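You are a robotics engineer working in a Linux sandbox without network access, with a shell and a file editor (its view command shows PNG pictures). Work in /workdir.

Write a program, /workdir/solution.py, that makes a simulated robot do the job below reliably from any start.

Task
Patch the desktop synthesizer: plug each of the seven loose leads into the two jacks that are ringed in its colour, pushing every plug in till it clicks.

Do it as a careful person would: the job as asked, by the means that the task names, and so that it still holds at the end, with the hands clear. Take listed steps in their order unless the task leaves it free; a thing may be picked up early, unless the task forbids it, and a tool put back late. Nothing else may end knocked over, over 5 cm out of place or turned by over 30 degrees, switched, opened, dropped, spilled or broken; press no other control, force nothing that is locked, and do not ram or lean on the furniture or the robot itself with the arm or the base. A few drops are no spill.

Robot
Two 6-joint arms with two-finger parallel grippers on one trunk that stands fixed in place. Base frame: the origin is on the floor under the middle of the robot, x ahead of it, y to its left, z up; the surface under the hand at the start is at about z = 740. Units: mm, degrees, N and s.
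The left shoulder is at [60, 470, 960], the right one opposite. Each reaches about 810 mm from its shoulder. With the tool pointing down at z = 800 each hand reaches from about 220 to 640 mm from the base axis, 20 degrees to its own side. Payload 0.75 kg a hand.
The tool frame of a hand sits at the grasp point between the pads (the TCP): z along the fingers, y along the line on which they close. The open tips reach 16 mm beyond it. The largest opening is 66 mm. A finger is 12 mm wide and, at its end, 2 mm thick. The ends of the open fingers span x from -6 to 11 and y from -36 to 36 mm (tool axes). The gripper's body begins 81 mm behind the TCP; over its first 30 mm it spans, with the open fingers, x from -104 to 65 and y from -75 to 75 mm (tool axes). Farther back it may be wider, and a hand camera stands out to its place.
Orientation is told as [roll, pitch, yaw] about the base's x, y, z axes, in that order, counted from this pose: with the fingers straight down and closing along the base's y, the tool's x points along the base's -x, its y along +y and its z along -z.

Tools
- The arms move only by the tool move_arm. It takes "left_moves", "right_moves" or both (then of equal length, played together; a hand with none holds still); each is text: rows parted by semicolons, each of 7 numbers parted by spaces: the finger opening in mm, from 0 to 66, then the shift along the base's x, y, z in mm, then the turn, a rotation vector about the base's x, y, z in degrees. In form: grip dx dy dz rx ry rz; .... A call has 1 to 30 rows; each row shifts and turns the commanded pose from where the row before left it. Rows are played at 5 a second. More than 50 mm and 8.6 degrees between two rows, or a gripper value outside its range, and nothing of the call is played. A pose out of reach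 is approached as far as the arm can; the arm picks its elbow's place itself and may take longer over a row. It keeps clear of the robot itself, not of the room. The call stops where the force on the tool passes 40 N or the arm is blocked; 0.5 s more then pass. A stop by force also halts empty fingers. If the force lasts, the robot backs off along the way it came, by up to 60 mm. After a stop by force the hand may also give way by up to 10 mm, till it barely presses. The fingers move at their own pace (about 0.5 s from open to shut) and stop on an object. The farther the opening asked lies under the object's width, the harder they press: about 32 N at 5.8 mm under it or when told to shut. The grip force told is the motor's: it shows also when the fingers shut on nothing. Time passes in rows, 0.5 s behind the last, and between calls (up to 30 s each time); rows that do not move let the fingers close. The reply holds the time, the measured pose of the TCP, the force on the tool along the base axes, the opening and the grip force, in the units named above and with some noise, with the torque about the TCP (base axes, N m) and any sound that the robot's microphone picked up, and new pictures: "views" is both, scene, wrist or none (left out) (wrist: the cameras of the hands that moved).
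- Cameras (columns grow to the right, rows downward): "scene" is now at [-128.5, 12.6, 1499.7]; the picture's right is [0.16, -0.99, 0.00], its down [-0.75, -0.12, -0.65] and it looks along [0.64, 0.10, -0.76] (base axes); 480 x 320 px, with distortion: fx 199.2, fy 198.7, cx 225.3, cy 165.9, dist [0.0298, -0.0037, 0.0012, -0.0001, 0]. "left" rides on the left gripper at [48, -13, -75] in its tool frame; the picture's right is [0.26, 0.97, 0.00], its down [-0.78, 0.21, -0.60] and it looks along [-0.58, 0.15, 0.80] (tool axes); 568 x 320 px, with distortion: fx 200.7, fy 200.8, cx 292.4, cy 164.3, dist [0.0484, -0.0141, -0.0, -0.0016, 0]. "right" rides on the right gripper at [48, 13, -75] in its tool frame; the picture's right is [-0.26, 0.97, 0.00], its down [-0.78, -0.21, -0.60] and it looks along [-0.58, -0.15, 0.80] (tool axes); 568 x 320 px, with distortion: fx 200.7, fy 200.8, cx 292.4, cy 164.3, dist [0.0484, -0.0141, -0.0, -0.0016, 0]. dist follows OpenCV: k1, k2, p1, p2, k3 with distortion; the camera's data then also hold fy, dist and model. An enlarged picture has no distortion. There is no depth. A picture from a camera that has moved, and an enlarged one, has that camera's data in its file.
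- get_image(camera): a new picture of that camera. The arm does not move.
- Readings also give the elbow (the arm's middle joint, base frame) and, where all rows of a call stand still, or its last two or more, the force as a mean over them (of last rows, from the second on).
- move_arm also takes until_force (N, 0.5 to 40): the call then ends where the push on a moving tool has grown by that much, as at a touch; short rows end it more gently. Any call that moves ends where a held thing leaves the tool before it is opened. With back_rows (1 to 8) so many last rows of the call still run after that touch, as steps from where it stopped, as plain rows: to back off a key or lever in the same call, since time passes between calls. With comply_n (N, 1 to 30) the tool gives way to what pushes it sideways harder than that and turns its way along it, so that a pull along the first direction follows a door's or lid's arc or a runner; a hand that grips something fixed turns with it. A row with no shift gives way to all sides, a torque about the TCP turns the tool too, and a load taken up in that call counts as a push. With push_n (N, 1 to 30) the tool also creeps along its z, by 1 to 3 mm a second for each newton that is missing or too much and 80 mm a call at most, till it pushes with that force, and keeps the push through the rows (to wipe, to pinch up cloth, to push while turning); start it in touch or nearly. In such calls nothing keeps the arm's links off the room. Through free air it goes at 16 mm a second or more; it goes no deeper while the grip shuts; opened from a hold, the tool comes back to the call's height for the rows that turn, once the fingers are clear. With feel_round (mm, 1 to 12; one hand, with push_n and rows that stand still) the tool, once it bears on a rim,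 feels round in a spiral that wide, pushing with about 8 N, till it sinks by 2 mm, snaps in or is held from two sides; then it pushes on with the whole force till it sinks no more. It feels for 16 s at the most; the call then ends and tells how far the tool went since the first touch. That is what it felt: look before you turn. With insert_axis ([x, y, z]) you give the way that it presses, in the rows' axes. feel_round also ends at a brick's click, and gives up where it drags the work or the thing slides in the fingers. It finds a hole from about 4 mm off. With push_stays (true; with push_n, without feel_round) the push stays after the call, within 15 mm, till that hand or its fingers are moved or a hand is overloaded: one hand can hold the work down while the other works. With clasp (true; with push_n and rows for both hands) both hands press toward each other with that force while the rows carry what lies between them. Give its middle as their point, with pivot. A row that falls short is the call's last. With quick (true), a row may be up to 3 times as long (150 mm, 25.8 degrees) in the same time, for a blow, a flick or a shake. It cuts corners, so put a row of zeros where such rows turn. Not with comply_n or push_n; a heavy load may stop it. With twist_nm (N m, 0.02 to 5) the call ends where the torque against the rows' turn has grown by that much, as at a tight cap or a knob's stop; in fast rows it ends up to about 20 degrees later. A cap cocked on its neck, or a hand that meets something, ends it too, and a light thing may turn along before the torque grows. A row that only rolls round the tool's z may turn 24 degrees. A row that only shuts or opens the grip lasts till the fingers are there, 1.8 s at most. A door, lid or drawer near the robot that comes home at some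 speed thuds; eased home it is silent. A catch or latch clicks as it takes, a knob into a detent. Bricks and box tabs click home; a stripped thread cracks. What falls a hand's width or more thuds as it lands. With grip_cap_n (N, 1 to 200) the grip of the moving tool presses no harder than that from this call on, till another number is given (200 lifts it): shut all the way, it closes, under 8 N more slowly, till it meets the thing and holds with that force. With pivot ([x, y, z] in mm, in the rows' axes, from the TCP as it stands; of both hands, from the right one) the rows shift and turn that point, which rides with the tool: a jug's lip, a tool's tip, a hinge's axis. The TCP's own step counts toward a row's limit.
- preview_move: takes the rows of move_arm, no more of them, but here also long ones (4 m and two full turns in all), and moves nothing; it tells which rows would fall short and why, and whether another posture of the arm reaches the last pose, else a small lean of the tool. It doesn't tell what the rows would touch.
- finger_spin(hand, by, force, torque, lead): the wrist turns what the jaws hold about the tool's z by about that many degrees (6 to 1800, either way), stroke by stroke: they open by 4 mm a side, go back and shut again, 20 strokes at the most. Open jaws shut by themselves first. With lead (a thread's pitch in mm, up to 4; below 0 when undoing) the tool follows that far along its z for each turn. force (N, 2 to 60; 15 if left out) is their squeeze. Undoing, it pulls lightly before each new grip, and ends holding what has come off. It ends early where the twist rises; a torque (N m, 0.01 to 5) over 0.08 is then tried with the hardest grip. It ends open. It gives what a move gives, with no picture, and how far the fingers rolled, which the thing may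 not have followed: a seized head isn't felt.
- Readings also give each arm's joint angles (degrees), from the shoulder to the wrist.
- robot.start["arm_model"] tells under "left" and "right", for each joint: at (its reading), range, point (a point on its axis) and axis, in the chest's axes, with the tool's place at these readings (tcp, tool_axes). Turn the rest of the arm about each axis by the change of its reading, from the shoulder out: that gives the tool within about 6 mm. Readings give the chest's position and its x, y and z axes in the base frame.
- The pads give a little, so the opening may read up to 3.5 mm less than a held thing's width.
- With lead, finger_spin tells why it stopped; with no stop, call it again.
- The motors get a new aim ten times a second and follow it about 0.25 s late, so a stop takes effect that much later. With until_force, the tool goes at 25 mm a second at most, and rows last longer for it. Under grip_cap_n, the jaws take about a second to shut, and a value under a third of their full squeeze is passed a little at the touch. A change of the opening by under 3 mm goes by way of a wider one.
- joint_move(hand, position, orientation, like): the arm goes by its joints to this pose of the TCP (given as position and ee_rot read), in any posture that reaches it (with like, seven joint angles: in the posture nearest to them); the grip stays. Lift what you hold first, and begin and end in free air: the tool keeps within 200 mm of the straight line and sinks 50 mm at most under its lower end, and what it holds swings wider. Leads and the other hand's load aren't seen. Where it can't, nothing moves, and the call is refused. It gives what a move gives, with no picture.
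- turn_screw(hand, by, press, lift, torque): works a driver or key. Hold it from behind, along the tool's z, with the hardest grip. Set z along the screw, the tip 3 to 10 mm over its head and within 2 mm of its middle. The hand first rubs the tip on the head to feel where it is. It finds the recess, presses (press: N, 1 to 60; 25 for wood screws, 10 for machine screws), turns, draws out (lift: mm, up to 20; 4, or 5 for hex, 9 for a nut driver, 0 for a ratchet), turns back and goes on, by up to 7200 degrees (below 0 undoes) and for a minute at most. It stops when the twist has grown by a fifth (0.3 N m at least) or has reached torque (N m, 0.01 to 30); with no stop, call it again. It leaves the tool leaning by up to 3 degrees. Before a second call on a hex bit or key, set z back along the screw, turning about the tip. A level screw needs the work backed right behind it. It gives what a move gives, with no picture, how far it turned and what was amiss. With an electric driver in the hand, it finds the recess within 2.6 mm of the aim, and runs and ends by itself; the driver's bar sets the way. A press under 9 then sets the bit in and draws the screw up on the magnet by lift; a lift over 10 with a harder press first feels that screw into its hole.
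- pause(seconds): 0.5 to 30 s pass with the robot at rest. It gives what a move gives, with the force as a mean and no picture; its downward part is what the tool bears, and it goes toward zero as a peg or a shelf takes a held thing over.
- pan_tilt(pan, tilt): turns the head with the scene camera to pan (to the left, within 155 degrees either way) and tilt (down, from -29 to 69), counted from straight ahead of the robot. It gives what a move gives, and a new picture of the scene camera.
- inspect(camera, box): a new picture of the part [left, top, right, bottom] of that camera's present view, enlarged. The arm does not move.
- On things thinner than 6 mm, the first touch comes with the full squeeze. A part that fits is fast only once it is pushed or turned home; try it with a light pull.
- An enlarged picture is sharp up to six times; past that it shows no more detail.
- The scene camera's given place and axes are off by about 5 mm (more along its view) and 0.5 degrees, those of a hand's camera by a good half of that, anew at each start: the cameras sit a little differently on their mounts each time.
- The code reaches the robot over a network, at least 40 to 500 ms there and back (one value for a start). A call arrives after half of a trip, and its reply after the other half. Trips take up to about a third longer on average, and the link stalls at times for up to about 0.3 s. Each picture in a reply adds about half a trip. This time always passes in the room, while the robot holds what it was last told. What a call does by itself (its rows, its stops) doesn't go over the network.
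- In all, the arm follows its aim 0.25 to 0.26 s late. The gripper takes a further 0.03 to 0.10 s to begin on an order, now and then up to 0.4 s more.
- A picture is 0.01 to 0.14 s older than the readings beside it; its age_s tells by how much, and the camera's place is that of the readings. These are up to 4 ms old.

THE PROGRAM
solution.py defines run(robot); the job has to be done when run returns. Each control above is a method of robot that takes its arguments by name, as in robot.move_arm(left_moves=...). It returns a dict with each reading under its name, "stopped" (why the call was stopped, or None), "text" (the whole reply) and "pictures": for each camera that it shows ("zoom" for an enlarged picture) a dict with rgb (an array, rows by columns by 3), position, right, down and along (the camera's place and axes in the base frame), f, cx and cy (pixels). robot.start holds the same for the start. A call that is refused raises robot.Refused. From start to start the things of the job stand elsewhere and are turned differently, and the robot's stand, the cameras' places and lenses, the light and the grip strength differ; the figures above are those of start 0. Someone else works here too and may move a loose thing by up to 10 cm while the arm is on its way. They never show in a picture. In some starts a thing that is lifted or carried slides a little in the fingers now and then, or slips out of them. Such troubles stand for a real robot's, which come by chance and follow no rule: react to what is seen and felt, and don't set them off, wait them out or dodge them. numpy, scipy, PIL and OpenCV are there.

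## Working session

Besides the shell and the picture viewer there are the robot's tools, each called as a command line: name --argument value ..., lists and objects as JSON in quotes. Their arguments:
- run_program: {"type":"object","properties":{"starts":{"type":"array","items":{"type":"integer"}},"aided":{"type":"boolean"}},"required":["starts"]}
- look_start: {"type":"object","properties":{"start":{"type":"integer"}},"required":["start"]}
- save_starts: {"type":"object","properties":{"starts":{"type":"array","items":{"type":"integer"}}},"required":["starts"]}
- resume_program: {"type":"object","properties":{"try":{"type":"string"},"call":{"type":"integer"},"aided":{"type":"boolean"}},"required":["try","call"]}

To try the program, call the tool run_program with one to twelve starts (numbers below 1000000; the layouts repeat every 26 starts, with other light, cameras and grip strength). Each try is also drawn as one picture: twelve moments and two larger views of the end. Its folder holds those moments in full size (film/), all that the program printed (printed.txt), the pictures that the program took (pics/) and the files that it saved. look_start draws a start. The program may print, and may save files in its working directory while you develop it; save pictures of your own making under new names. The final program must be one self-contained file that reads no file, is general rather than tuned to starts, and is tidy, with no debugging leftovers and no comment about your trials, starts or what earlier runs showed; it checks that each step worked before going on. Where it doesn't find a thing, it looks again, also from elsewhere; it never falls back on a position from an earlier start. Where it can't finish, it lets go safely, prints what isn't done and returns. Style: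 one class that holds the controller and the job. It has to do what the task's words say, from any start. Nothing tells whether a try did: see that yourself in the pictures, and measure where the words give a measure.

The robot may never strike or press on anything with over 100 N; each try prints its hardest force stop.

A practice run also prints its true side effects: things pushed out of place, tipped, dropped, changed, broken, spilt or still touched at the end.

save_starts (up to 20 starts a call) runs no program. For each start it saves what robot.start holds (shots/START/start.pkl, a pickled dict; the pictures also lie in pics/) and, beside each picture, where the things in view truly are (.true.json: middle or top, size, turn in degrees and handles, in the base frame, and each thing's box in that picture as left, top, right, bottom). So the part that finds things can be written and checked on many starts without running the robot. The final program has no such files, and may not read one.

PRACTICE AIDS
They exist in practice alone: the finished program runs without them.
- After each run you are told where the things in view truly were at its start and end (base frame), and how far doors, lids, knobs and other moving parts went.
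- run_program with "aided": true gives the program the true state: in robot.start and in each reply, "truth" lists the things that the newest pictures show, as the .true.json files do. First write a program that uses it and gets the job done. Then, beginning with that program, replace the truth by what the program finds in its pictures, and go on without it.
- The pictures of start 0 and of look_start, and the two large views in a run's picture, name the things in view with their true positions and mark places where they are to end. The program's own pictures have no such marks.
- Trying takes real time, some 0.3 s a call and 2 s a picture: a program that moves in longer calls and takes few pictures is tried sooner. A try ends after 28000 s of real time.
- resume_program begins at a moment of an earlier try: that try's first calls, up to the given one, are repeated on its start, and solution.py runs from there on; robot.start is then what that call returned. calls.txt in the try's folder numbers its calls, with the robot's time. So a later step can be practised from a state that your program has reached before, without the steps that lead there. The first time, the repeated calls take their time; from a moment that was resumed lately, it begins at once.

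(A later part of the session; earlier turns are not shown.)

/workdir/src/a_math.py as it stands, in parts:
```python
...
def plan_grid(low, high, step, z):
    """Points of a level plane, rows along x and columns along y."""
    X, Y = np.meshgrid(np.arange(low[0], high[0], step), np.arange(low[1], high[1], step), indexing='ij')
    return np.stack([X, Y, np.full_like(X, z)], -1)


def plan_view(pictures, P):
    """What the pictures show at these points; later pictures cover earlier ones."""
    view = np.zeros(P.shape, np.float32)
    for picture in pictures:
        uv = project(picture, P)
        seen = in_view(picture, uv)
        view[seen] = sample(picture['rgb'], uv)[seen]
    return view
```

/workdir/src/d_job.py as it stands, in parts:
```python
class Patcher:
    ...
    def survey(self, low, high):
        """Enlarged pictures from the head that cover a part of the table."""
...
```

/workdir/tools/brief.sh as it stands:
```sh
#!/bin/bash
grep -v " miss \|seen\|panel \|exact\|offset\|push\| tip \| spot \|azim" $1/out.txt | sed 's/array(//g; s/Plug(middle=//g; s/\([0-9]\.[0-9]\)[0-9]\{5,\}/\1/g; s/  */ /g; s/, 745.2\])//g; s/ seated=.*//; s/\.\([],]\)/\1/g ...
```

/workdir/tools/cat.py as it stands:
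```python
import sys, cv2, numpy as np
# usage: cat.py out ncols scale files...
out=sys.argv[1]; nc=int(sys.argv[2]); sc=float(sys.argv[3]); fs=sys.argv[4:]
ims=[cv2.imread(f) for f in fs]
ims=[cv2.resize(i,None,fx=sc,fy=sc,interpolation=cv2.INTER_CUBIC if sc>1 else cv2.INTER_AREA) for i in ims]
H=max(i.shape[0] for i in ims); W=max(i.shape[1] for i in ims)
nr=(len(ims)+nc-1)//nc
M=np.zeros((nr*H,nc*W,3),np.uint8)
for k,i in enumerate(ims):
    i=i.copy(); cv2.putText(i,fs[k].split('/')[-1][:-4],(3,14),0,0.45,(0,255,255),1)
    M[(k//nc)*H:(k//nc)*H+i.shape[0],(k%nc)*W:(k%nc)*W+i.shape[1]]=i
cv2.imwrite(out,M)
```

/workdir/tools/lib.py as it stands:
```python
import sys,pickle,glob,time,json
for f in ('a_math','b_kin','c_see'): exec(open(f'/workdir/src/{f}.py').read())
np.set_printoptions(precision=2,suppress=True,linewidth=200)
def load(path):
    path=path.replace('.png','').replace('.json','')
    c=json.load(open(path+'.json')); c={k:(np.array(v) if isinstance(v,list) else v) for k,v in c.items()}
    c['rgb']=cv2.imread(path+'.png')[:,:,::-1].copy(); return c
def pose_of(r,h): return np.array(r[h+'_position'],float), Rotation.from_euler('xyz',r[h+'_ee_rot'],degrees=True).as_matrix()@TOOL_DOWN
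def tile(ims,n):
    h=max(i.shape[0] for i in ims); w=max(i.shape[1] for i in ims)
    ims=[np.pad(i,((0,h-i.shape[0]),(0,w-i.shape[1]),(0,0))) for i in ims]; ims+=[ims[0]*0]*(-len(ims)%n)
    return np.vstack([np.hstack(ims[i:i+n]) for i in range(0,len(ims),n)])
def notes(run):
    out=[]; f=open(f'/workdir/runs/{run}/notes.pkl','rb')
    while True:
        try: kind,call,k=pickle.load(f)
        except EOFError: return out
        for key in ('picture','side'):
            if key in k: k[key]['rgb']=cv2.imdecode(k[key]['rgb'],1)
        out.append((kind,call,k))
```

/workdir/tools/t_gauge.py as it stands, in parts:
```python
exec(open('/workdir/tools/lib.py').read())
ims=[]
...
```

```bash
cd /workdir; grep -h "panel [lr]" runs/025_start*/out.txt | awk '{print $NF}' | sort -n | head -20 | tr '\n' ' '; echo; for s in 0 3 5; do grep -H "panel [lr]" runs/025_start$s/out.txt | awk '$NF<60' | cut -c10-; done; R=runs/025_start3; Q=runs/025_start5; python3 tools/cat.py tmp/a.png 3 1.0 $(for s in 3 5; do grep "panel [lr]" runs/025_start$s/out.txt | awk -v s=$s '$NF<40{printf "runs/025_start%s/v%04d.jpg ", s, $1}'; done) $Q/v0385.jpg $Q/v0481.jpg runs/025_start7/v0164.jpg
```

```text
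0 0 0 0 22 23 24 29 32 33 41 45 55 55 67 82 95 98 104 106 
start0/out.txt: 532    panel right [10.3  3.1 -1.5] [ 2.6 -2.9 -3.7] count 24
start0/out.txt: 715    panel left [17.8  1.3  6.9] [ 3.8  0.5 -0.5] count 22
start0/out.txt: 732    panel left [14.2 -2.6  5.1] [ 3.3 -0.2  1. ] count 0
start0/out.txt: 749    panel right [18.1  6.9 11.8] [0.7 0.4 0.4] count 0
start3/out.txt: 239    panel right [37.9 -8.1  4.6] [ 2.   1.5 -6.9] count 29
start3/out.txt: 276    panel right [ 21.8 -14.2  10.7] [ 1.8  0.1 -7.1] count 45
start3/out.txt: 279    panel right [0.  0.7 1. ] [ 3.1  1.6 -6.5] count 0
start3/out.txt: 817    panel left [ 8.6 14.1  5.4] [-4.8  6.6  3.2] count 55
start3/out.txt: 820    panel left [-0.6  0.3 -9.8] [-6.   5.3  1.7] count 55
start3/out.txt: 829    panel left [-2.1 -4.3  0.7] [-3.7  5.7  3.7] count 41
start3/out.txt: 833    panel left [ 1.  -2.7  3.5] [-3.8  6.   4.7] count 23
start5/out.txt: 614    panel left [3.8 3.  8.3] [-0.9  6.9 11.4] count 0
start5/out.txt: 647    panel left [20.3  4.5 19.3] [-0.4  2.7 -1. ] count 32
start5/out.txt: 664    panel left [ 6.7 21.1 11.9] [-0.3  4.1  4.3] count 33[ WARN:0@0.020] global loadsave.cpp:275 findDecoder imread_('runs/025_start5/v0385.jpg'): can't open/read file: check file path/integrity
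[ WARN:0@0.020] global loadsave.cpp:275 findDecoder imread_('runs/025_start5/v0481.jpg'): can't open/read file: check file path/integrity
[ WARN:0@0.020] global loadsave.cpp:275 findDecoder imread_('runs/025_start7/v0164.jpg'): can't open/read file: check file path/integrity
Traceback (most recent call last):
  File "/workdir/tools/cat.py", line 5, in <module>
    ims=[cv2.resize(i,None,fx=sc,fy=sc,interpolation=cv2.INTER_CUBIC if sc>1 else cv2.INTER_AREA) for i in ims]
         ~~~~~~~~~~^^^^^^^^^^^^^^^^^^^^^^^^^^^^^^^^^^^^^^^^^^^^^^^^^^^^^^^^^^^^^^^^^^^^^^^^^^^^^^
cv2.error: OpenCV(4.12.0) /io/opencv/modules/imgproc/src/resize.cpp:4208: error: (-215:Assertion failed) !ssize.empty() in function 'resize'
```

View /workdir/tmp/a.png

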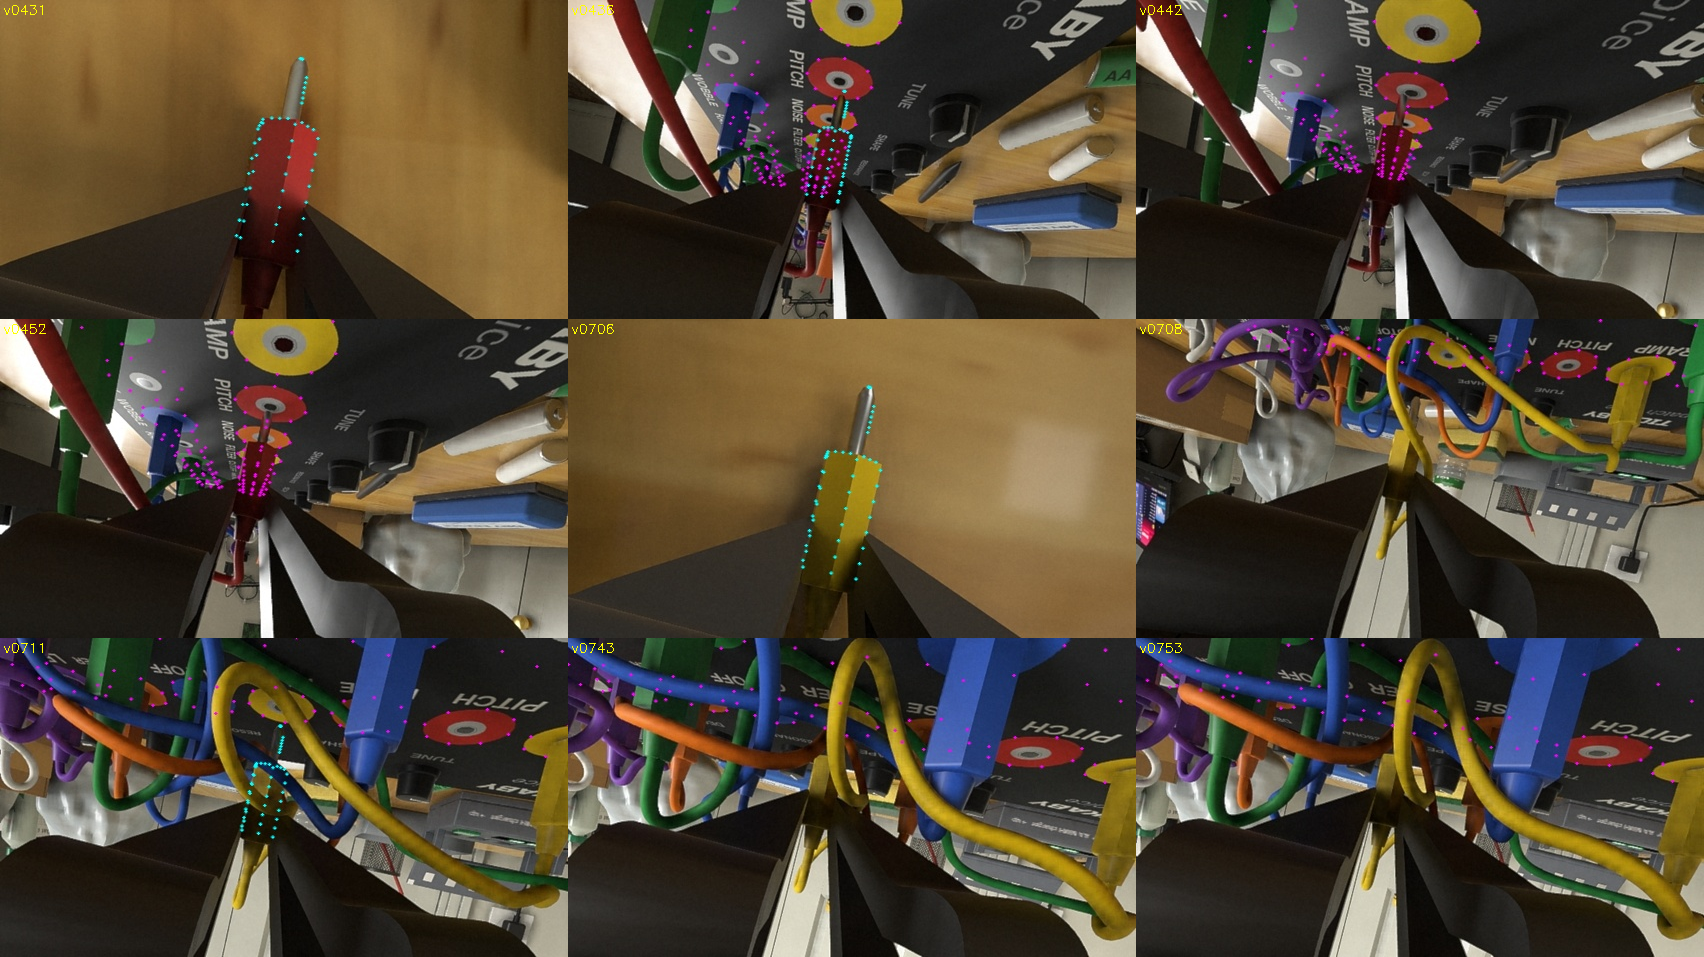

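```bash
cd /workdir; R=runs/025_start3; Q=runs/025_start5; ls $Q/v038* $Q/v048* runs/025_start7/v016* | tr '\n' ' '; python3 tools/cat.py tmp/a.png 3 1.0 $R/v0239.jpg $R/v0276.jpg $R/v0279.jpg $R/v0817.jpg $Q/v0614.jpg $Q/v0647.jpg $Q/v0384.jpg $Q/v0480.jpg runs/025_start7/v0163.jpg
```

```text
runs/025_start5/v0382.jpg runs/025_start5/v0384.jpg runs/025_start5/v0480.jpg runs/025_start7/v0161.jpg runs/025_start7/v0163.jpg 
```

View /workdir/tmp/a.png

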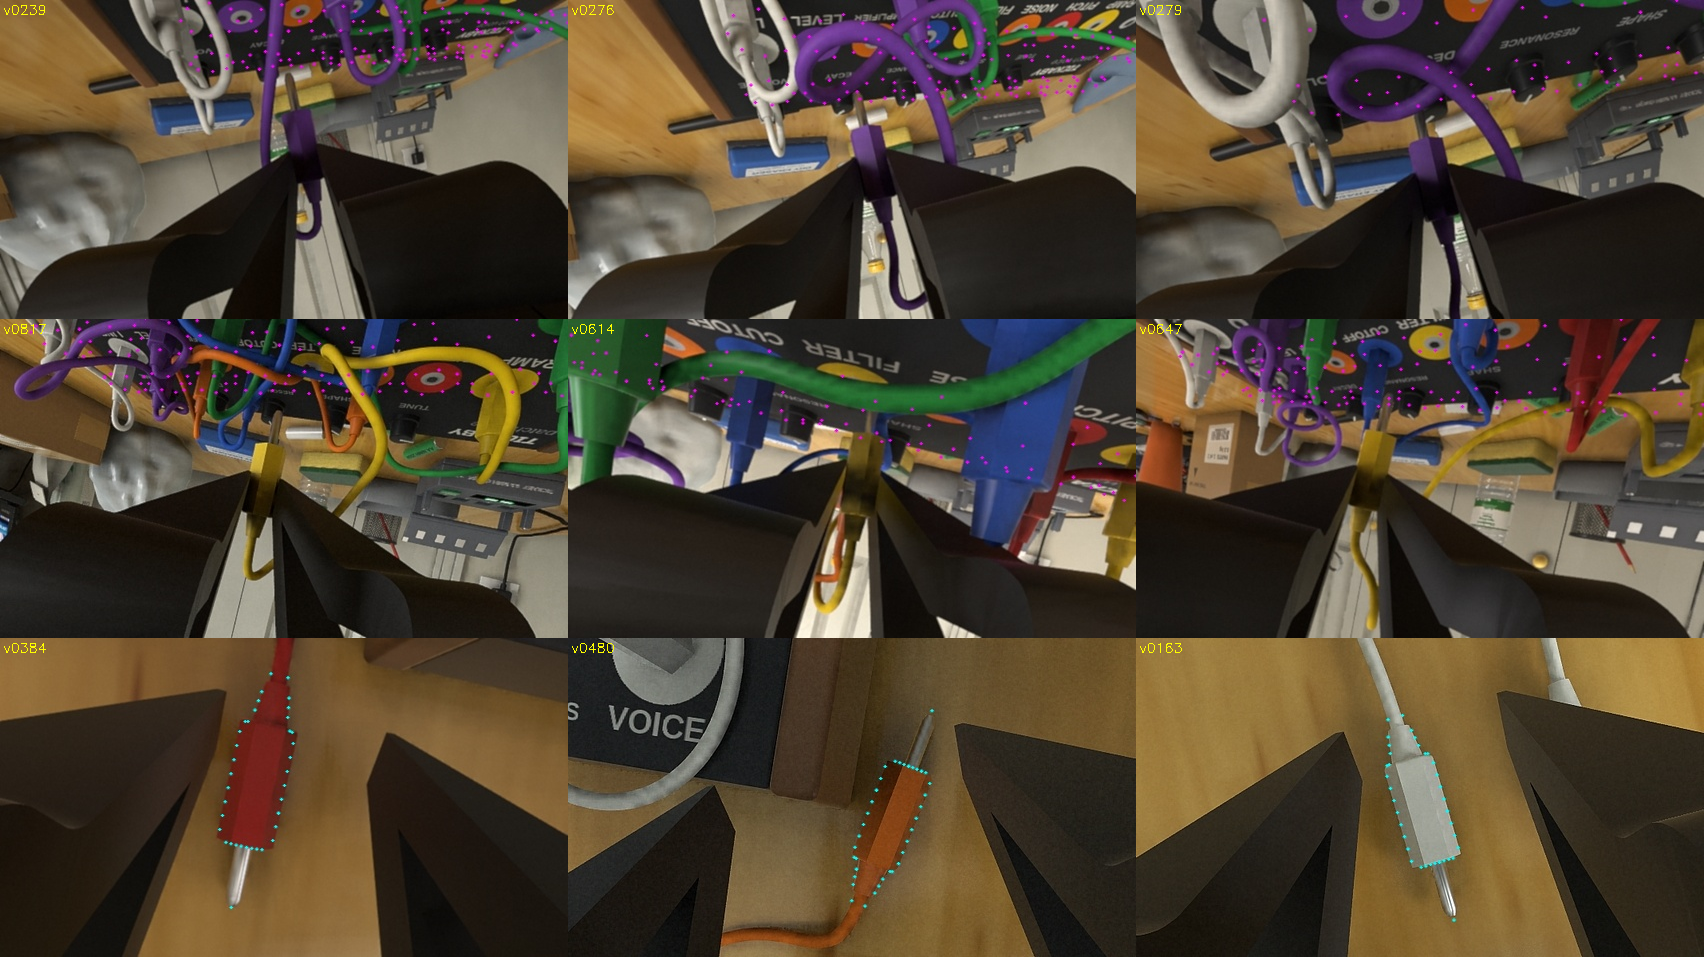

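```bash
cd /workdir; f() { awk -v a=$2 -v b=$3 '$1>=a && $1<=b' runs/025_start$1/out.txt | cut -c1-130 | grep -v "seen\|laying\|plugging"; echo; }; f 5 380 387; f 5 392 398; f 5 476 483; f 7 159 166; f 7 179 186;  f 7 199 206; f 7 40 48; grep -h offset runs/025_start*/out.txt | sed 's/.*touch//' | tr -d '[],' | awk '{print $3, $6}' | sort -n | tr '\n' ';'
```

```text
 381     miss [ 0.1 -1.4  0.1] [-56.1  19.6 118.3  39.2  33.6  93.1]
 382    spot [327.6 173.9 738.7] -178.76 pitch -1.99 agree 0.89 mount [-3.5  2.5  5.5]
 383     miss [ 5.3 -2.6 13.7] [-57.7  24.6 120.4  47.2  29.4  81.4]
 384    spot [332.3 176.8 741.4] -179.09 pitch -5.77 agree 0.96 mount [-3.6  2.5  5.5]
 384    exact [-0.5 -0.1  3.2] pitch 0.53 count 92
 385     miss [ 4.5  2.  10.5] [-56.7  27.6 120.2  50.3  27.7  77.8]
 385    offset [-9.4 11.  -0.7] touch [4.5 1.9 9. ] [2.5, 1.0, 5.7]
 386    gap 0.0

 393     miss [-0.4 -1.  -0.5] [-50.1  21.4 112.1  17.6  37.1 122.1]
 394    spot [325.1 169.8 746.9] -177.56 pitch 15.25 agree 0.92 mount [-3.6  2.5  5.5]
 395     miss [-0.5  0.7 -1.5] [-53.9  25.9 115.8  23.6  32.2 104.5]
 396    spot [327.8 174.3 739.4] -177.94 pitch 3.76 agree 0.9 mount [-3.6  2.5  5.5]
 396    exact [-2.  -0.3  4.8] pitch -0.37 count 83
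 397     miss [-0.6  2.8  2.3] [-53.6  28.6 116.6  26.3  29.2 102. ]
 397    offset [-12.6   7.7  -0.8] touch [-0.9  2.6  0.9] [-5.5, 6.0, 13.3]
 398    gap 10.5

 477     miss [-0.1  0.3 -1.5] [ 56.8  16.1 130.9 -77.4  22.6 -68.3]
 478    spot [ 343.4 -187.1  749.8] -16.22 pitch -2.13 agree 0.86 mount [ 4.   2.  -0.5]
 479     miss [ 6.2  7.4 26.4] [ 56.6  18.  131.6 -85.7  21.3 -60.6]
 480    spot [ 344.3 -186.6  749.4] -16.33 pitch -4.56 agree 0.92 mount [ 4.   2.  -0.5]
 480    exact [-0.7 -0.  -1.2] pitch 3.25 count 75
 481     miss [ 9.9  8.2 38.6] [ 56.5  20.9 131.2 -96.4  21.7 -49.5]
 481    offset [ -9.2 -12.4   3. ] touch [ 9.9  8.5 37.1] [-8.7, -10.4, 28.4]
 482    gap 0.0

 160     miss [0.1 0.3 0.4] [ 30.6   3.8 153.5 -98.3  26.4 -60.3]
 161    spot [ 339.9 -409.4  749.7] -172.67 pitch -4.47 agree 0.88 mount [ 0.9 -1.1  2.4]
 162     miss [ 3.1  0.7 20.4] [  29.4    8.8  155.2 -115.6   26.7  -45.9]
 163    spot [ 339.7 -407.7  747.7] -172.53 pitch -4.42 agree 0.89 mount [ 0.8 -1.1  2.4]
 163    exact [-0.6  0.1 -1.2] pitch 1.83 count 86
 164     miss [ 4.6 -0.  18.9] [  28.4   17.   154.4 -129.4   30.5  -31.6]
 164    offset [-10.4   5.3   1.3] touch [ 4.8 -0.1 17.4] [-2.1, 0.3, 5.7]
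 165    gap 0.0

 180     miss [ 0.1 -0.2 -2. ] [ 30.6   4.5 153.5 -99.7  26.4 -58.4]
 181    spot [ 339.9 -409.2  749.9] -172.6 pitch -4.82 agree 0.87 mount [ 0.8 -1.1  2.4]
 182     miss [ 3.4  0.5 20.4] [  29.5    8.8  155.1 -115.1   26.8  -45.6]
 183    spot [ 339.9 -407.6  747.9] -172.55 pitch -4.39 agree 0.89 mount [ 0.8 -1.   2.4]
 183    exact [-0.6  0.  -1.2] pitch 2.11 count 85
 184     miss [ 5.9  0.5 20.5] [  28.9   16.7  153.9 -126.7   30.4  -33.2]
 184    offset [-10.6   4.4   1.4] touch [ 6.   0.4 19.1] [-3.4, 0.8, 4.8]
 185    gap 0.0

 200     miss [-0.6 -0.5 -0. ] [  26.1    3.8  145.9  -61.5   24.  -100.5]
 201    spot [ 340.7 -410.7  749.5] -172.13 pitch -4.95 agree 0.88 mount [ 0.8 -1.   2.4]
 202     miss [-2.5 -0.7 -2.1] [  25.    12.2  150.6 -101.8   18.2  -66.2]
 203    spot [ 340.3 -406.9  746.8] -171.9 pitch -2.39 agree 0.89 mount [ 0.8 -1.   2.4]
 203    exact [-0.2 -0.  -0.7] pitch 1.39 count 88
 204     miss [-0.4  0.   3. ] [  25.5   17.8  150.5 -118.2   20.4  -48.6]
 204    offset [-7.6  7.2  0.9] touch [-0.5 -0.1  1.5] [-17.5, -5.1, 31.3]
 205    gap 9.9
 206    held [ 0.9 -0.3 -4.5] pitch -1.48 count 48 needed 25 angle 116.48 

  41     miss [-0.2  0.5  0.3] [ 47.8  26.2 115.7  98.2  12.8  48.3]
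  42    spot [359.  -44.7 740.4] 110.6 pitch 5.64 agree 0.86 mount [ 0.9 -1.   2.2]
  43     miss [11.7  7.8 23.2] [ 46.9  33.2 111.7 111.2  18.3  30.5]
  44    spot [357.9 -44.6 740.8] 112.37 pitch 2.67 agree 0.78 mount [ 0.9 -1.   2.2]
  44    exact [-1.3 -0.9  3.8] pitch 2.65 count 54
  45     miss [14.8 18.7 39.7] [ 47.6  35.  109.6 117.3  19.   24.7]
  45    offset [-10.9   3.5  -0.6] touch [15.  19.  38.2] [-5.4, -6.3, 28.0]
  46    STOP stopped in row 2 (right hand): the force on the tool passed its limit at 48 N (the reading
  47    gap 0.0

-3.9 3.5;-2.8 2.4;-2.8 3.5;-2.4 6.9;-2.1 7.2;-1.9 2.7;-1.7 2.6;-1.2 7.2;-1.1 9.8;-0.9 2.8;-0.8 5.0;-0.8 5.5;-0.8 7.1;-0.7 6.5;-0.7 6.8;-0.6 4.9;-0.6 8.2;-0.4 4.0;-0.4 8.8;-0.3 10.8;-0.3 19.5;-0.2 10.2;-0.2 4.0;-0.2 5.3;-0.1 19.6;-0.1 6.8;-0.1 7.3;-0. 17.0;0. 6.6;0.1 4.0;0.2 10.0;0.2 12.5;0.3 8.5;0.4 10.0;0.4 13.9;0.4 17.2;0.4 6.8;0.5 10.6;0.5 13.9;0.5 9.6;0.5 9.9;0.6 11.7;0.6 14.6;0.6 16.1;0.6 2.4;0.6 9.9;0.7 10.8;0.7 20.8;0.7 4.2;0.7 7.7;0.8 10.1;0.8 15.0;0.8 30.3;0.8 7.5;0.9 11.8;0.9 13.3;0.9 15.5;0.9 26.8;0.9 7.1;1. 8.4;1.1 10.7;1.1 15.7;1.2 14.2;1.2 9.2;1.3 11.4;1.3 9.3;1.4 9.1;1.5 10.4;1.5 13.2;1.5 26.8;1.5 31.3;1.7 10.9;1.7 5.1;1.7 8.2;1.8 9.1;1.9 21.8;1.9 9.0;2. 14.1;2.2 11.1;2.2 8.9;2.3 20.9;2.4 24.8;2.4 9.0;2.5 13.0;2.6 7.5;2.6 9.3;2.7 12.8;2.7 18.0;2.8 11.3;2.8 12.4;2.8 16.3;2.9 1.1;3. 23.2;3. 29.5;3.1 15.2;3.2 8.3;3.6 21.5;3.7 23.3;3.9 15.1;3.9 16.5;5.1 11.5;5.2 7.7;6.2 15.8;8.2 21.9;9. 5.7;9.6 15.7;11.5 20.9;15.6 2.7;17.2 31.5;17.4 5.7;19.1 4.8;21.9 1.5;37.1 28.4;38.2 28.0;40.1 -0.3;46.7 8.4;48.6 10.0;53.6 4.6;64.2 7.7;65.3 5.6;
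```

```bash
cd /workdir; for s in 0 3 5 7; do awk -v s=$s '/plugging [0-9]|laying/{p=$0} /offset/{t=$0; sub(/.*touch/,"",t); gsub(/[][,]/," ",t); split(t,a," "); if (a[3]>7) print s, p " >> " t}' runs/025_start$s/out.txt | sed 's/array(//g; s/Plug(middle=//g; s/\([0-9]\.[0-9]\)[0-9]\{5,\}/\1/g; s/  */ /g; s/, 745.2\])//g' | sed -E 's/(\]\)), .* >>/\1 >>/' | cut -c1-150; done; grep -h "panel \[" runs/025_start*/out.txt | cut -c1-70; grep -l preview_move dev/*; grep -h -i "short\|clear of" runs/025_start*/printed.txt runs/0[01]*/printed.txt | head -5 | cut -c1-300
```

```text
0 436 plugging 5.04 ['right', [351.7, -73.5, yaw=-118.4), [ 30., 180., 12., 36.]) >> -10.2 4.4 9.6 -14.7 -19.9 15.7 
0 448 plugging 4.13 ['left', [343.6, -76.1, yaw=-110.0), [ 35., 180., 0., 24.]) >> 15.9 -0.4 53.6 -1.5 1.5 4.6 
0 564 plugging 1.99 ['right', [ 378. , -222. , yaw=-69.9), [ 35., 180., 12., 0.]) >> -0.1 -0.6 8.2 -7.7 -2.4 21.9 
0 592 plugging 2.64 ['right', [ 378. , -216.3, yaw=-80.0), [ 30., 180., 0., 24.]) >> 2.9 0.9 17.2 -14.9 -17.4 31.5 
0 613 plugging 2.56 ['right', [ 376. , -218.2, yaw=-90.0), [ 35., 180., 12., 12.]) >> -5.3 -4. 15.6 -2.1 2.8 2.7 
0 625 plugging 2.26 ['right', [ 373.3, -207.6, yaw=-77.3), [ 35., 180., 12., 0.]) >> -7.5 1.8 21.9 -1.3 2.0 1.5 
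5 255 plugging 5.18 ['right', [323.1, -5. , yaw=119.9), [ 40., 180., 0., -36.]) >> 18.9 13.8 40.1 0.8 1.2 -0.3 
5 355 plugging 2.41 ['left', [322.6, -55.1, yaw=-100.0), [ 30., 180., 12., 12.]) >> 0.4 -5.5 11.5 -9.1 17.4 20.9 
5 379 laying 1.58 ['left', [342.6, 166. , yaw=179.5), [-25., 0., 0., 0.]) >> 4.5 1.9 9. 2.5 1.0 5.7 
5 475 plugging 4.79 ['right', [ 352.9, -174. , yaw=-19.9), [ 35., 180., 0., 36.]) >> 9.9 8.5 37.1 -8.7 -10.4 28.4 
5 487 plugging 4.94 ['right', [ 352.8, -174. , yaw=-19.9), [ 35., 180., 0., 36.]) >> 4.4 3.5 46.7 -1.1 -1.3 8.4 
5 499 plugging 5.1 ['right', [ 352.8, -174. , yaw=-19.9), [ 40., 180., 0., 36.]) >> 2.8 12.8 64.2 -1.5 0.5 7.7 
5 510 plugging 5.29 ['right', [ 352.8, -174. , yaw=-19.9), [ 35., 180., 0., 24.]) >> 9.6 8. 48.6 -0.3 0.3 10.0 
5 522 plugging 5.14 ['right', [ 352.8, -174. , yaw=-19.9), [ 40., 180., 0., 36.]) >> 2.2 12.7 65.3 -0.1 2.4 5.6 
7 39 plugging 3.22 ['right', [370. , -48.8, yaw=105.0), [ 40., 180., -12., -24.]) >> 15. 19. 38.2 -5.4 -6.3 28.0 
7 158 laying 2.79 ['right', [ 350.6, -413.1, yaw=180.0), [-35., 0., 12., 0.]) >> 4.8 -0.1 17.4 -2.1 0.3 5.7 
7 178 laying 3.49 ['right', [ 351. , -412. , yaw=180.0), [-35., 0., 12., 0.]) >> 6. 0.4 19.1 -3.4 0.8 4.8 
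   5 panel [446. -14. 783.] 7.5 0.43 edge 276.0 {0: 'red', 1: 'green',
   7 panel [464.   4. 783.] 1.5 0.43 edge 276.0 {0: 'red', 1: 'green',
   5 panel [410. -12. 783.] -3.0 0.43 edge 244.0 {0: 'red', 1: 'green'
   5 panel [ 448. -120.  783.] 4.5 0.43 edge 286.0 {0: 'red', 1: 'gree
dev/e10.py
{'stopped': None, 'text': 'left hand would fall short: row 2 (row 2: joint 2 at its end (1 is at the shoulder); short by 301.0 mm and 0.0 degrees; no clear posture reaches the last pose from here)', 'left hand would fall short': 'row 2 (row 2: joint 2 at its end (1 is at the shoulder); short by 301.
```

```bash
cd /workdir; ls shots | tr '\n' ' '; ls shots/0 shots/0/pics; python3 - <<'EOF'
import json
d=json.load(open('/workdir/shots/0/pics/000_scene.true.json'))
print(type(d)); 
L=d if isinstance(d,list) else d.get('things',d)
for t in L: print(str(t)[:260])
EOF
ls runs/015_start0 runs/025_start0/pics | head -30; cat tools/t_plan.py | head -40
```

```text
0 1 10 11 12 13 14 15 16 17 18 19 2 20 21 22 23 24 25 3 4 5 6 7 8 9 shots/0:
pics
start.pkl

shots/0/pics:
000_left.json
000_left.png
000_left.true.json
000_right.json
000_right.png
000_right.true.json
000_scene.json
000_scene.png
000_scene.true.json
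<class 'dict'>
{'name': 'red jack plug', 'centre': [489.0, -483.0, 745.0], 'size': [10.0, 12.0, 47.0], 'yaw': -162.0, 'tilt': 90, 'foot_top_z': [740.0, 751.0], 'box': [354, 179, 362, 189]}
{'name': 'red jack plug', 'centre': [479.0, -442.0, 745.0], 'size': [10.0, 12.0, 47.0], 'yaw': -123.0, 'tilt': 90, 'foot_top_z': [740.0, 750.0], 'box': [345, 180, 352, 188]}
{'name': 'yellow bay lead', 'centre': [266.0, 320.0, 727.0], 'corners': [[327.0, 310.0, 745.0], [231.0, 352.0, 713.0], [229.0, 340.0, 693.0], [310.0, 274.0, 745.0]], 'top_z': 746.0, 'box': [161, 190, 184, 212]}
{'name': 'yellow jack plug', 'centre': [347.0, 301.0, 745.0], 'size': [10.0, 12.0, 47.0], 'yaw': -32.0, 'tilt': 90, 'foot_top_z': [740.0, 750.0]}
{'name': 'yellow jack plug', 'centre': [330.0, 264.0, 745.0], 'size': [10.0, 12.0, 47.0], 'yaw': 157.0, 'tilt': 90, 'foot_top_z': [740.0, 751.0]}
{'name': 'green bay lead', 'centre': [554.0, -202.0, 743.0], 'corners': [[607.0, -190.0, 742.0], [595.0, -167.0, 742.0], [486.0, -210.0, 745.0], [502.0, -247.0, 745.0]], 'top_z': 745.0, 'box': [284, 157, 302, 176]}
{'name': 'green jack plug', 'centre': [482.0, -256.0, 745.0], 'size': [10.0, 12.0, 47.0], 'yaw': -172.0, 'tilt': 90, 'foot_top_z': [740.0, 750.0]}
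{'name': 'green jack plug', 'centre': [466.0, -219.0, 745.0], 'size': [10.0, 12.0, 47.0], 'yaw': -166.0, 'tilt': 90, 'foot_top_z': [740.0, 750.0]}
{'name': 'blue bay lead', 'centre': [296.0, -128.0, 744.0], 'corners': [[339.0, -75.0, 745.0], [302.0, -60.0, 745.0], [263.0, -170.0, 745.0], [291.0, -180.0, 742.0]], 'top_z': 746.0, 'box': [261, 200, 291, 220]}
{'name': 'blue jack plug', 'centre': [310.0, -40.0, 745.0], 'size': [10.0, 12.0, 47.0], 'yaw': 30.0, 'tilt': 90, 'foot_top_z': [740.0, 750.0], 'box': [251, 201, 261, 207]}
{'name': 'blue jack plug', 'centre': [347.0, -54.0, 745.0], 'size': [10.0, 12.0, 47.0], 'yaw': 44.0, 'tilt': 90, 'foot_top_z': [740.0, 750.0], 'box': [255, 195, 265, 200]}
{'name': 'purple bay lead', 'centre': [440.0, 190.0, 743.0], 'corners': [[507.0, 199.0, 745.0], [490.0, 235.0, 745.0], [389.0, 187.0, 742.0], [400.0, 156.0, 742.0]], 'top_z': 745.0, 'box': [202, 163, 216, 184]}
{'name': 'purple jack plug', 'centre': [510.0, 245.0, 745.0], 'size': [10.0, 12.0, 47.0], 'yaw': 2.0, 'tilt': 90, 'foot_top_z': [740.0, 750.0]}
{'name': 'purple jack plug', 'centre': [527.0, 209.0, 745.0], 'size': [10.0, 12.0, 47.0], 'yaw': 14.0, 'tilt': 90, 'foot_top_z': [740.0, 750.0]}
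{'name': 'orange bay lead', 'centre': [300.0, 429.0, 749.0], 'corners': [[367.0, 415.0, 745.0], [258.0, 463.0, 758.0], [250.0, 444.0, 742.0], [348.0, 380.0, 745.0]], 'top_z': 763.0, 'box': [136, 180, 164, 202]}
{'name': 'orange jack plug', 'centre': [386.0, 405.0, 745.0], 'size': [10.0, 12.0, 47.0], 'yaw': -62.0, 'tilt': 90, 'foot_top_z': [740.0, 750.0]}
runs/015_start0:
calls.txt
film
film.png
log.pkl
out.txt
pics
printed.txt
solution.py
survey.pkl

runs/025_start0/pics:
000_left.json
000_left.png
000_right.json
000_right.png
000_scene.json
000_scene.png
003_scene.json
003_scene.png
004_zoom.json
004_zoom.png
005_zoom.json
005_zoom.png
006_zoom.json
006_zoom.png
007_zoom.json
007_zoom.png
008_zoom.json
008_zoom.png
import sys,pickle,time
exec(open('/workdir/solution.py').read())
def say(*a): print(*[round(float(x), 2) if isinstance(x, (float, np.floating)) else x for x in a])
for s in map(int,sys.argv[1:]):
    S=pickle.load(open(f'runs/015_start{s}/survey.pkl','rb'))
    class Rb: start=pickle.load(open(f'shots/{s}/start.pkl','rb'))
    J=Patcher(Rb); J.scene=S['scene']; J.survey=lambda *a:[S['scene']]+S['tiles']
    t=time.time(); print(J.read_panel(),time.time()-t)
    cv2.imwrite(f'tmp/g{s}.png',(J.ground[1][::-1,::-1]*255).astype(np.uint8))
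    _say=say; say=lambda *a:0
    names=J.order(); print(names,time.time()-t)
    for n in names:
        t=time.time(); plugs=J.find_lead(n); c,*p=J.plan_plugging(n,plugs); t1=time.time()
        if np.isfinite(c): print(n,'PLUG',round(c,2),*p,round(t1-t,1))
        else: c,*p=J.plan_laying(n,plugs); print(n,'LAY',round(c,2),*[(x.middle[:2],round(x.yaw)) if isinstance(x,Plug) else x for x in p],round(t1-t,1),round(time.time()-t1,1))
        for j in J.jacks_of(n): print('     ',j,[(h[0],*np.round(J.jack_cost(h,40.,j),1)) for h in HANDS],end=''); J.seated.add(j)
        print()
    say=_say
```

```bash
cd /workdir; cat > tools/t_lay.py <<'EOF'
exec(open('/workdir/tools/lib.py').read())
ims=[]
for s in range(26):
    S=pickle.load(open(f'shots/{s}/start.pkl','rb')); pic=S['pictures']['scene']
    try:
        T=pickle.load(open(f'runs/015_start{s}/survey.pkl','rb')); pics=[T['scene']]+T['tiles']
    except FileNotFoundError: pics=[pic]
    v=plan_view(pics,plan_grid((180,-700),(720,620),2.2,745.))[::-1,::-1,::-1].astype(np.uint8).copy()
    cv2.putText(v,str(s),(3,14),0,0.5,(0,255,255),1); ims.append(v)
cv2.imwrite('tmp/a.png',tile(ims[:15],3)); cv2.imwrite('tmp/b.png',tile(ims[15:],3))
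EOF
python3 tools/t_lay.py
```

```text
(no output)
```

View /workdir/tmp/a.png

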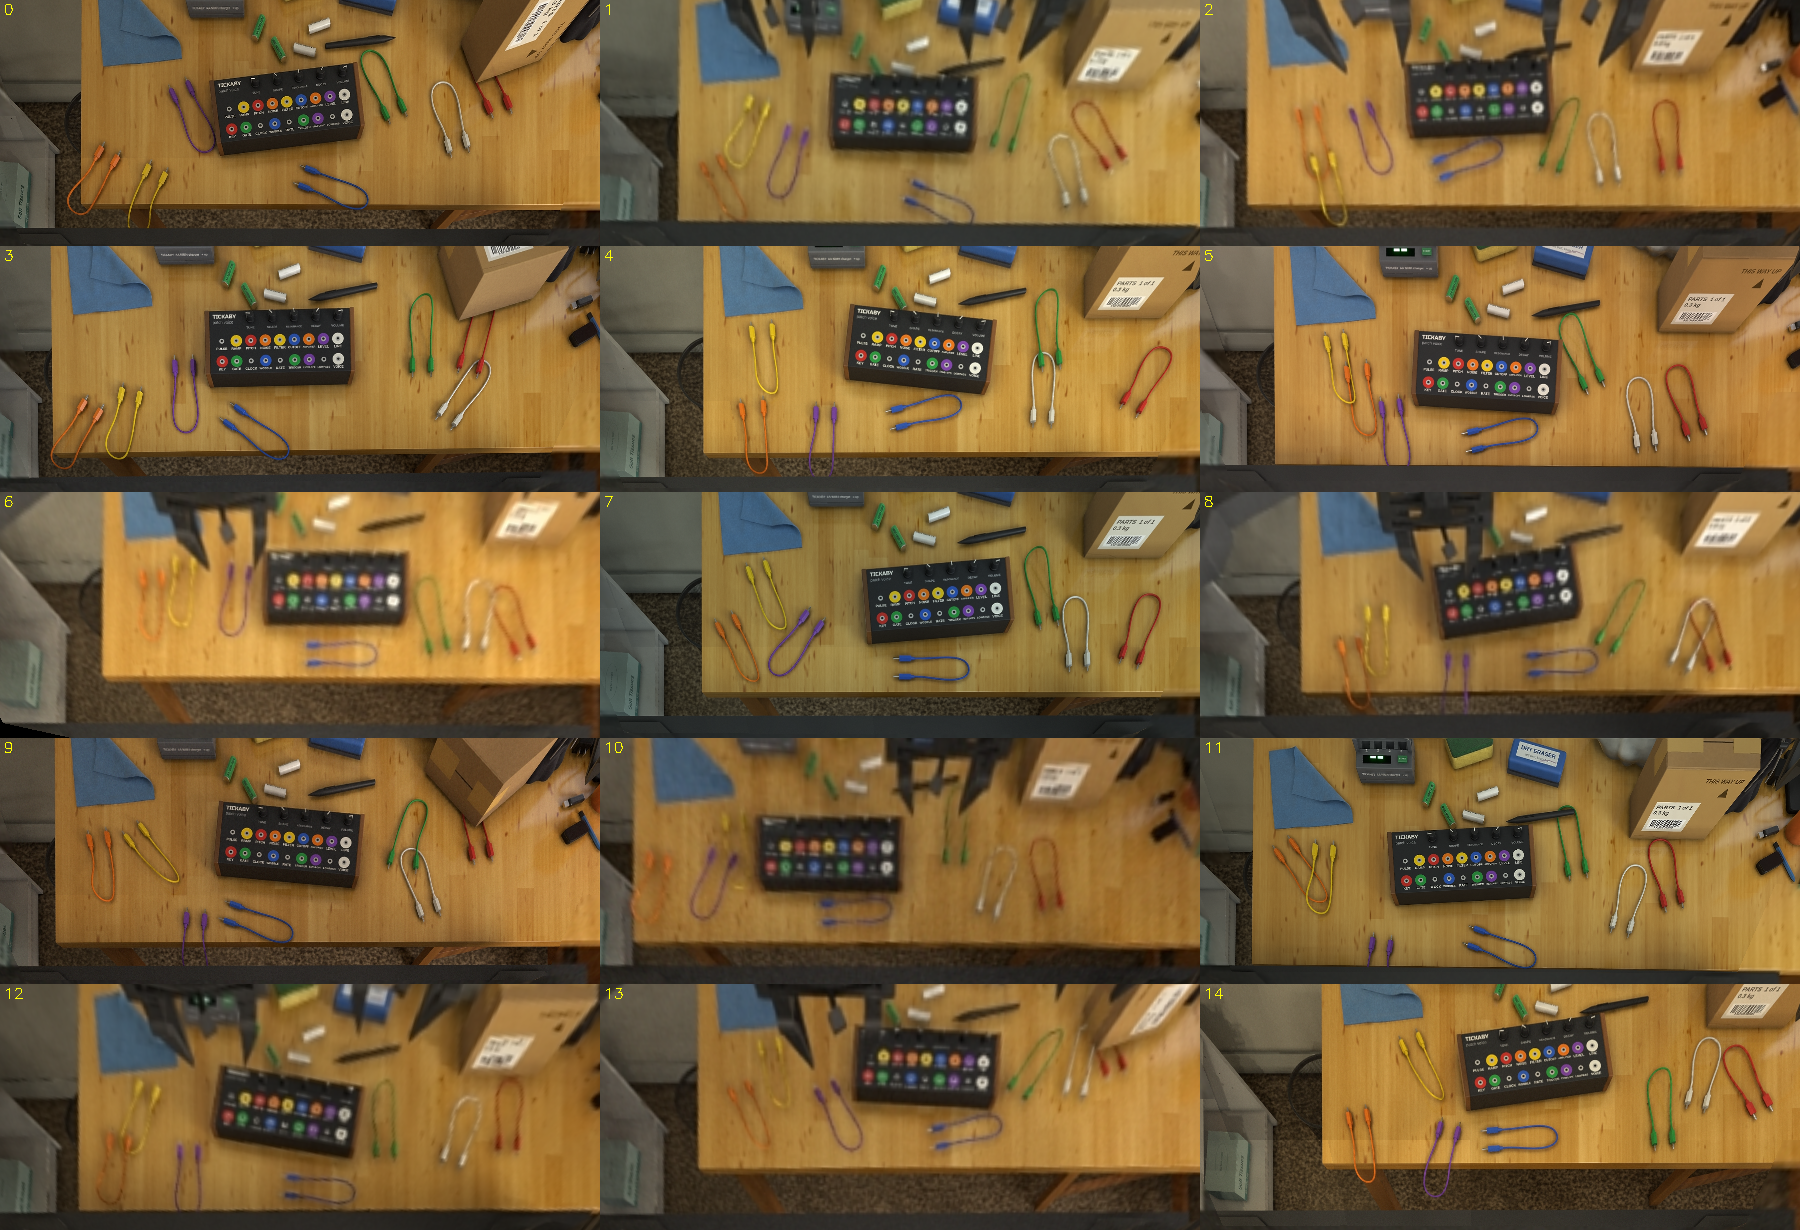

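View /workdir/tmp/b.png

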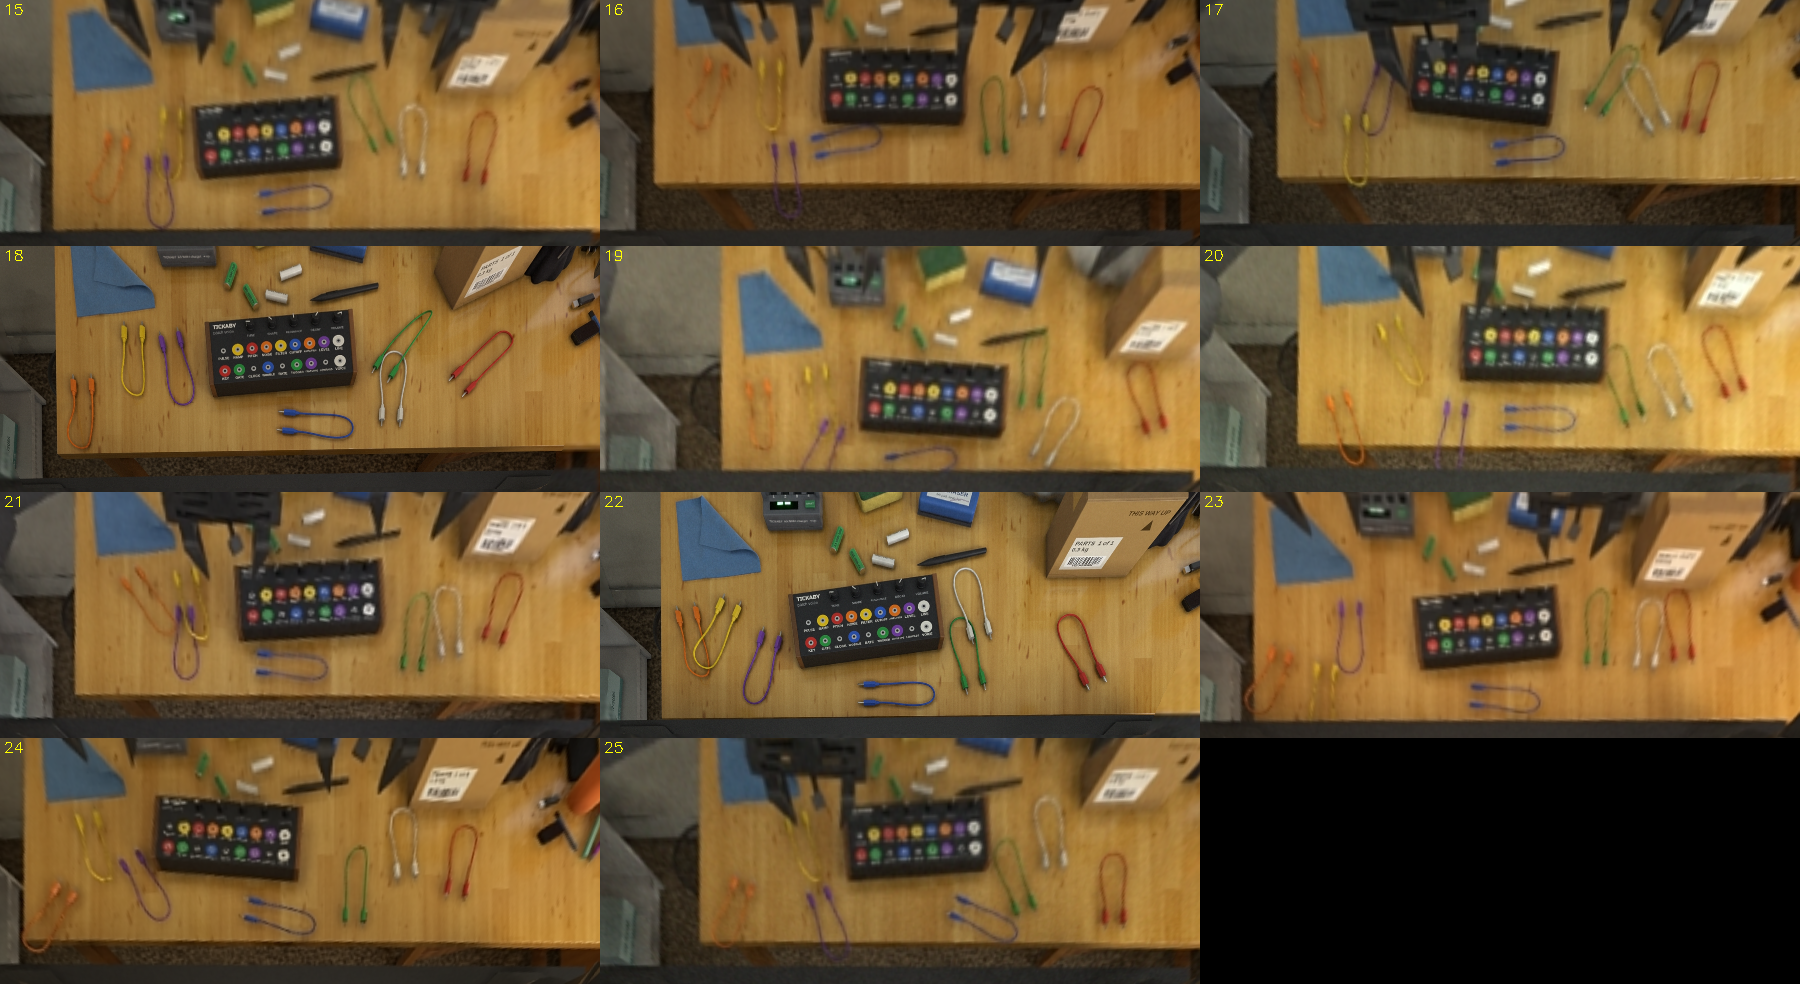

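```bash
cd /workdir; for s in 0 3 5 7; do for h in left right; do echo -n "$s $h: "; awk -v h=$h '/plugging [0-9]|laying/{p=($0 ~ h)} /offset/{t=$0; gsub(/[][,]/," ",t); split(t,a," "); if (p && a[9]<6) printf "%.0f ", a[5]+a[9]}' runs/025_start$s/out.txt; echo; done; done; for s in 0 3 5 7; do for h in left right; do echo -n "$s $h: "; grep "panel $h" runs/025_start$s/out.txt | tr -d '[]' | awk '($4*$4+$5*$5)>25 && $NF>60{printf "(%.0f %.0f %.0f) ", $4,$5,$6}'; echo; done; done; cat tools/ed.py
```

```text
0 left: 0 -1 0 5 15 6 4 0 1 1 1 
0 right: -3 2 -5 4 -5 -3 -2 -5 -5 4 -4 6 -0 3 7 
3 left: 3 6 -0 1 4 4 1 3 4 2 5 4 6 
3 right: 0 2 2 2 3 1 5 2 1 1 1 0 1 1 1 
5 left: 4 0 2 0 12 2 2 -1 2 6 18 5 1 
5 right: 5 4 5 1 0 3 2 3 4 3 -0 2 1 
7 left: 3 4 1 1 -1 
7 right: 0 2 3 0 3 1 2 1 2 2 0 -2 2 2 7 3 6 
0 left: (3 19 -4) (-21 -25 -2) (-17 5 5) (-14 4 6) (-11 5 5) 
0 right: (-19 18 -2) (-17 19 -1) (-7 18 5) (-22 15 -6) (-20 18 -3) (-36 8 -1) (8 4 1) 
3 left: (8 15 -2) (8 15 -4) (11 15 -1) (1 -6 9) (4 -6 9) (10 15 -2) 
3 right: (-1 -17 -3) (-1 -7 3) (-0 -17 -4) (-1 -17 -4) (-0 -16 -4) 
5 left: (-0 17 -0) (-0 18 -1) (-13 -5 11) (-4 -6 13) (-4 17 -6) (13 3 8) 
5 right: (-16 1 2) (-11 -14 -2) (-6 -11 1) (-12 0 5) (-12 -1 5) (-10 -13 -1) (-11 -14 -1) 
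7 left: (-12 -2 0) (-13 4 -5) 
7 right: (-14 2 -4) (-12 4 -4) (-10 5 -0) (-9 6 -0) (-14 4 -4) (-12 4 -5) (-10 5 -0) (-9 4 1) (-8 5 -0) (-8 4 2) 
import re
class F:
    def __init__(s, name): s.p=f'/workdir/src/{name}.py'; s.t=open(s.p).read()
    def sub(s, old, new, count=1):
        assert old in s.t, old[:80]
        s.t=s.t.replace(old,new,count) if count else s.t.replace(old,new)
    def method(s, name, text):
        m=re.search(r'    def %s\(.*?(?=\n    def |\n    # [A-Z][a-z ]*\.\n\n|\n\ndef run)'%name, s.t, re.S); assert m, name
        s.t=s.t[:m.start()]+text.strip('\n')+'\n'+s.t[m.end():] if text else s.t[:m.start()]+s.t[m.end()+1:]
    def func(s, name, text):
        m=re.search(r'^def %s\(.*?(?=\n\ndef |\Z)'%name, s.t, re.S|re.M); assert m, name
        s.t=s.t[:m.start()]+text.strip('\n')+'\n'+s.t[m.end():] if text else s.t[:m.start()]+s.t[m.end()+2:]
    def save(s): open(s.p,'w').write(s.t)
```

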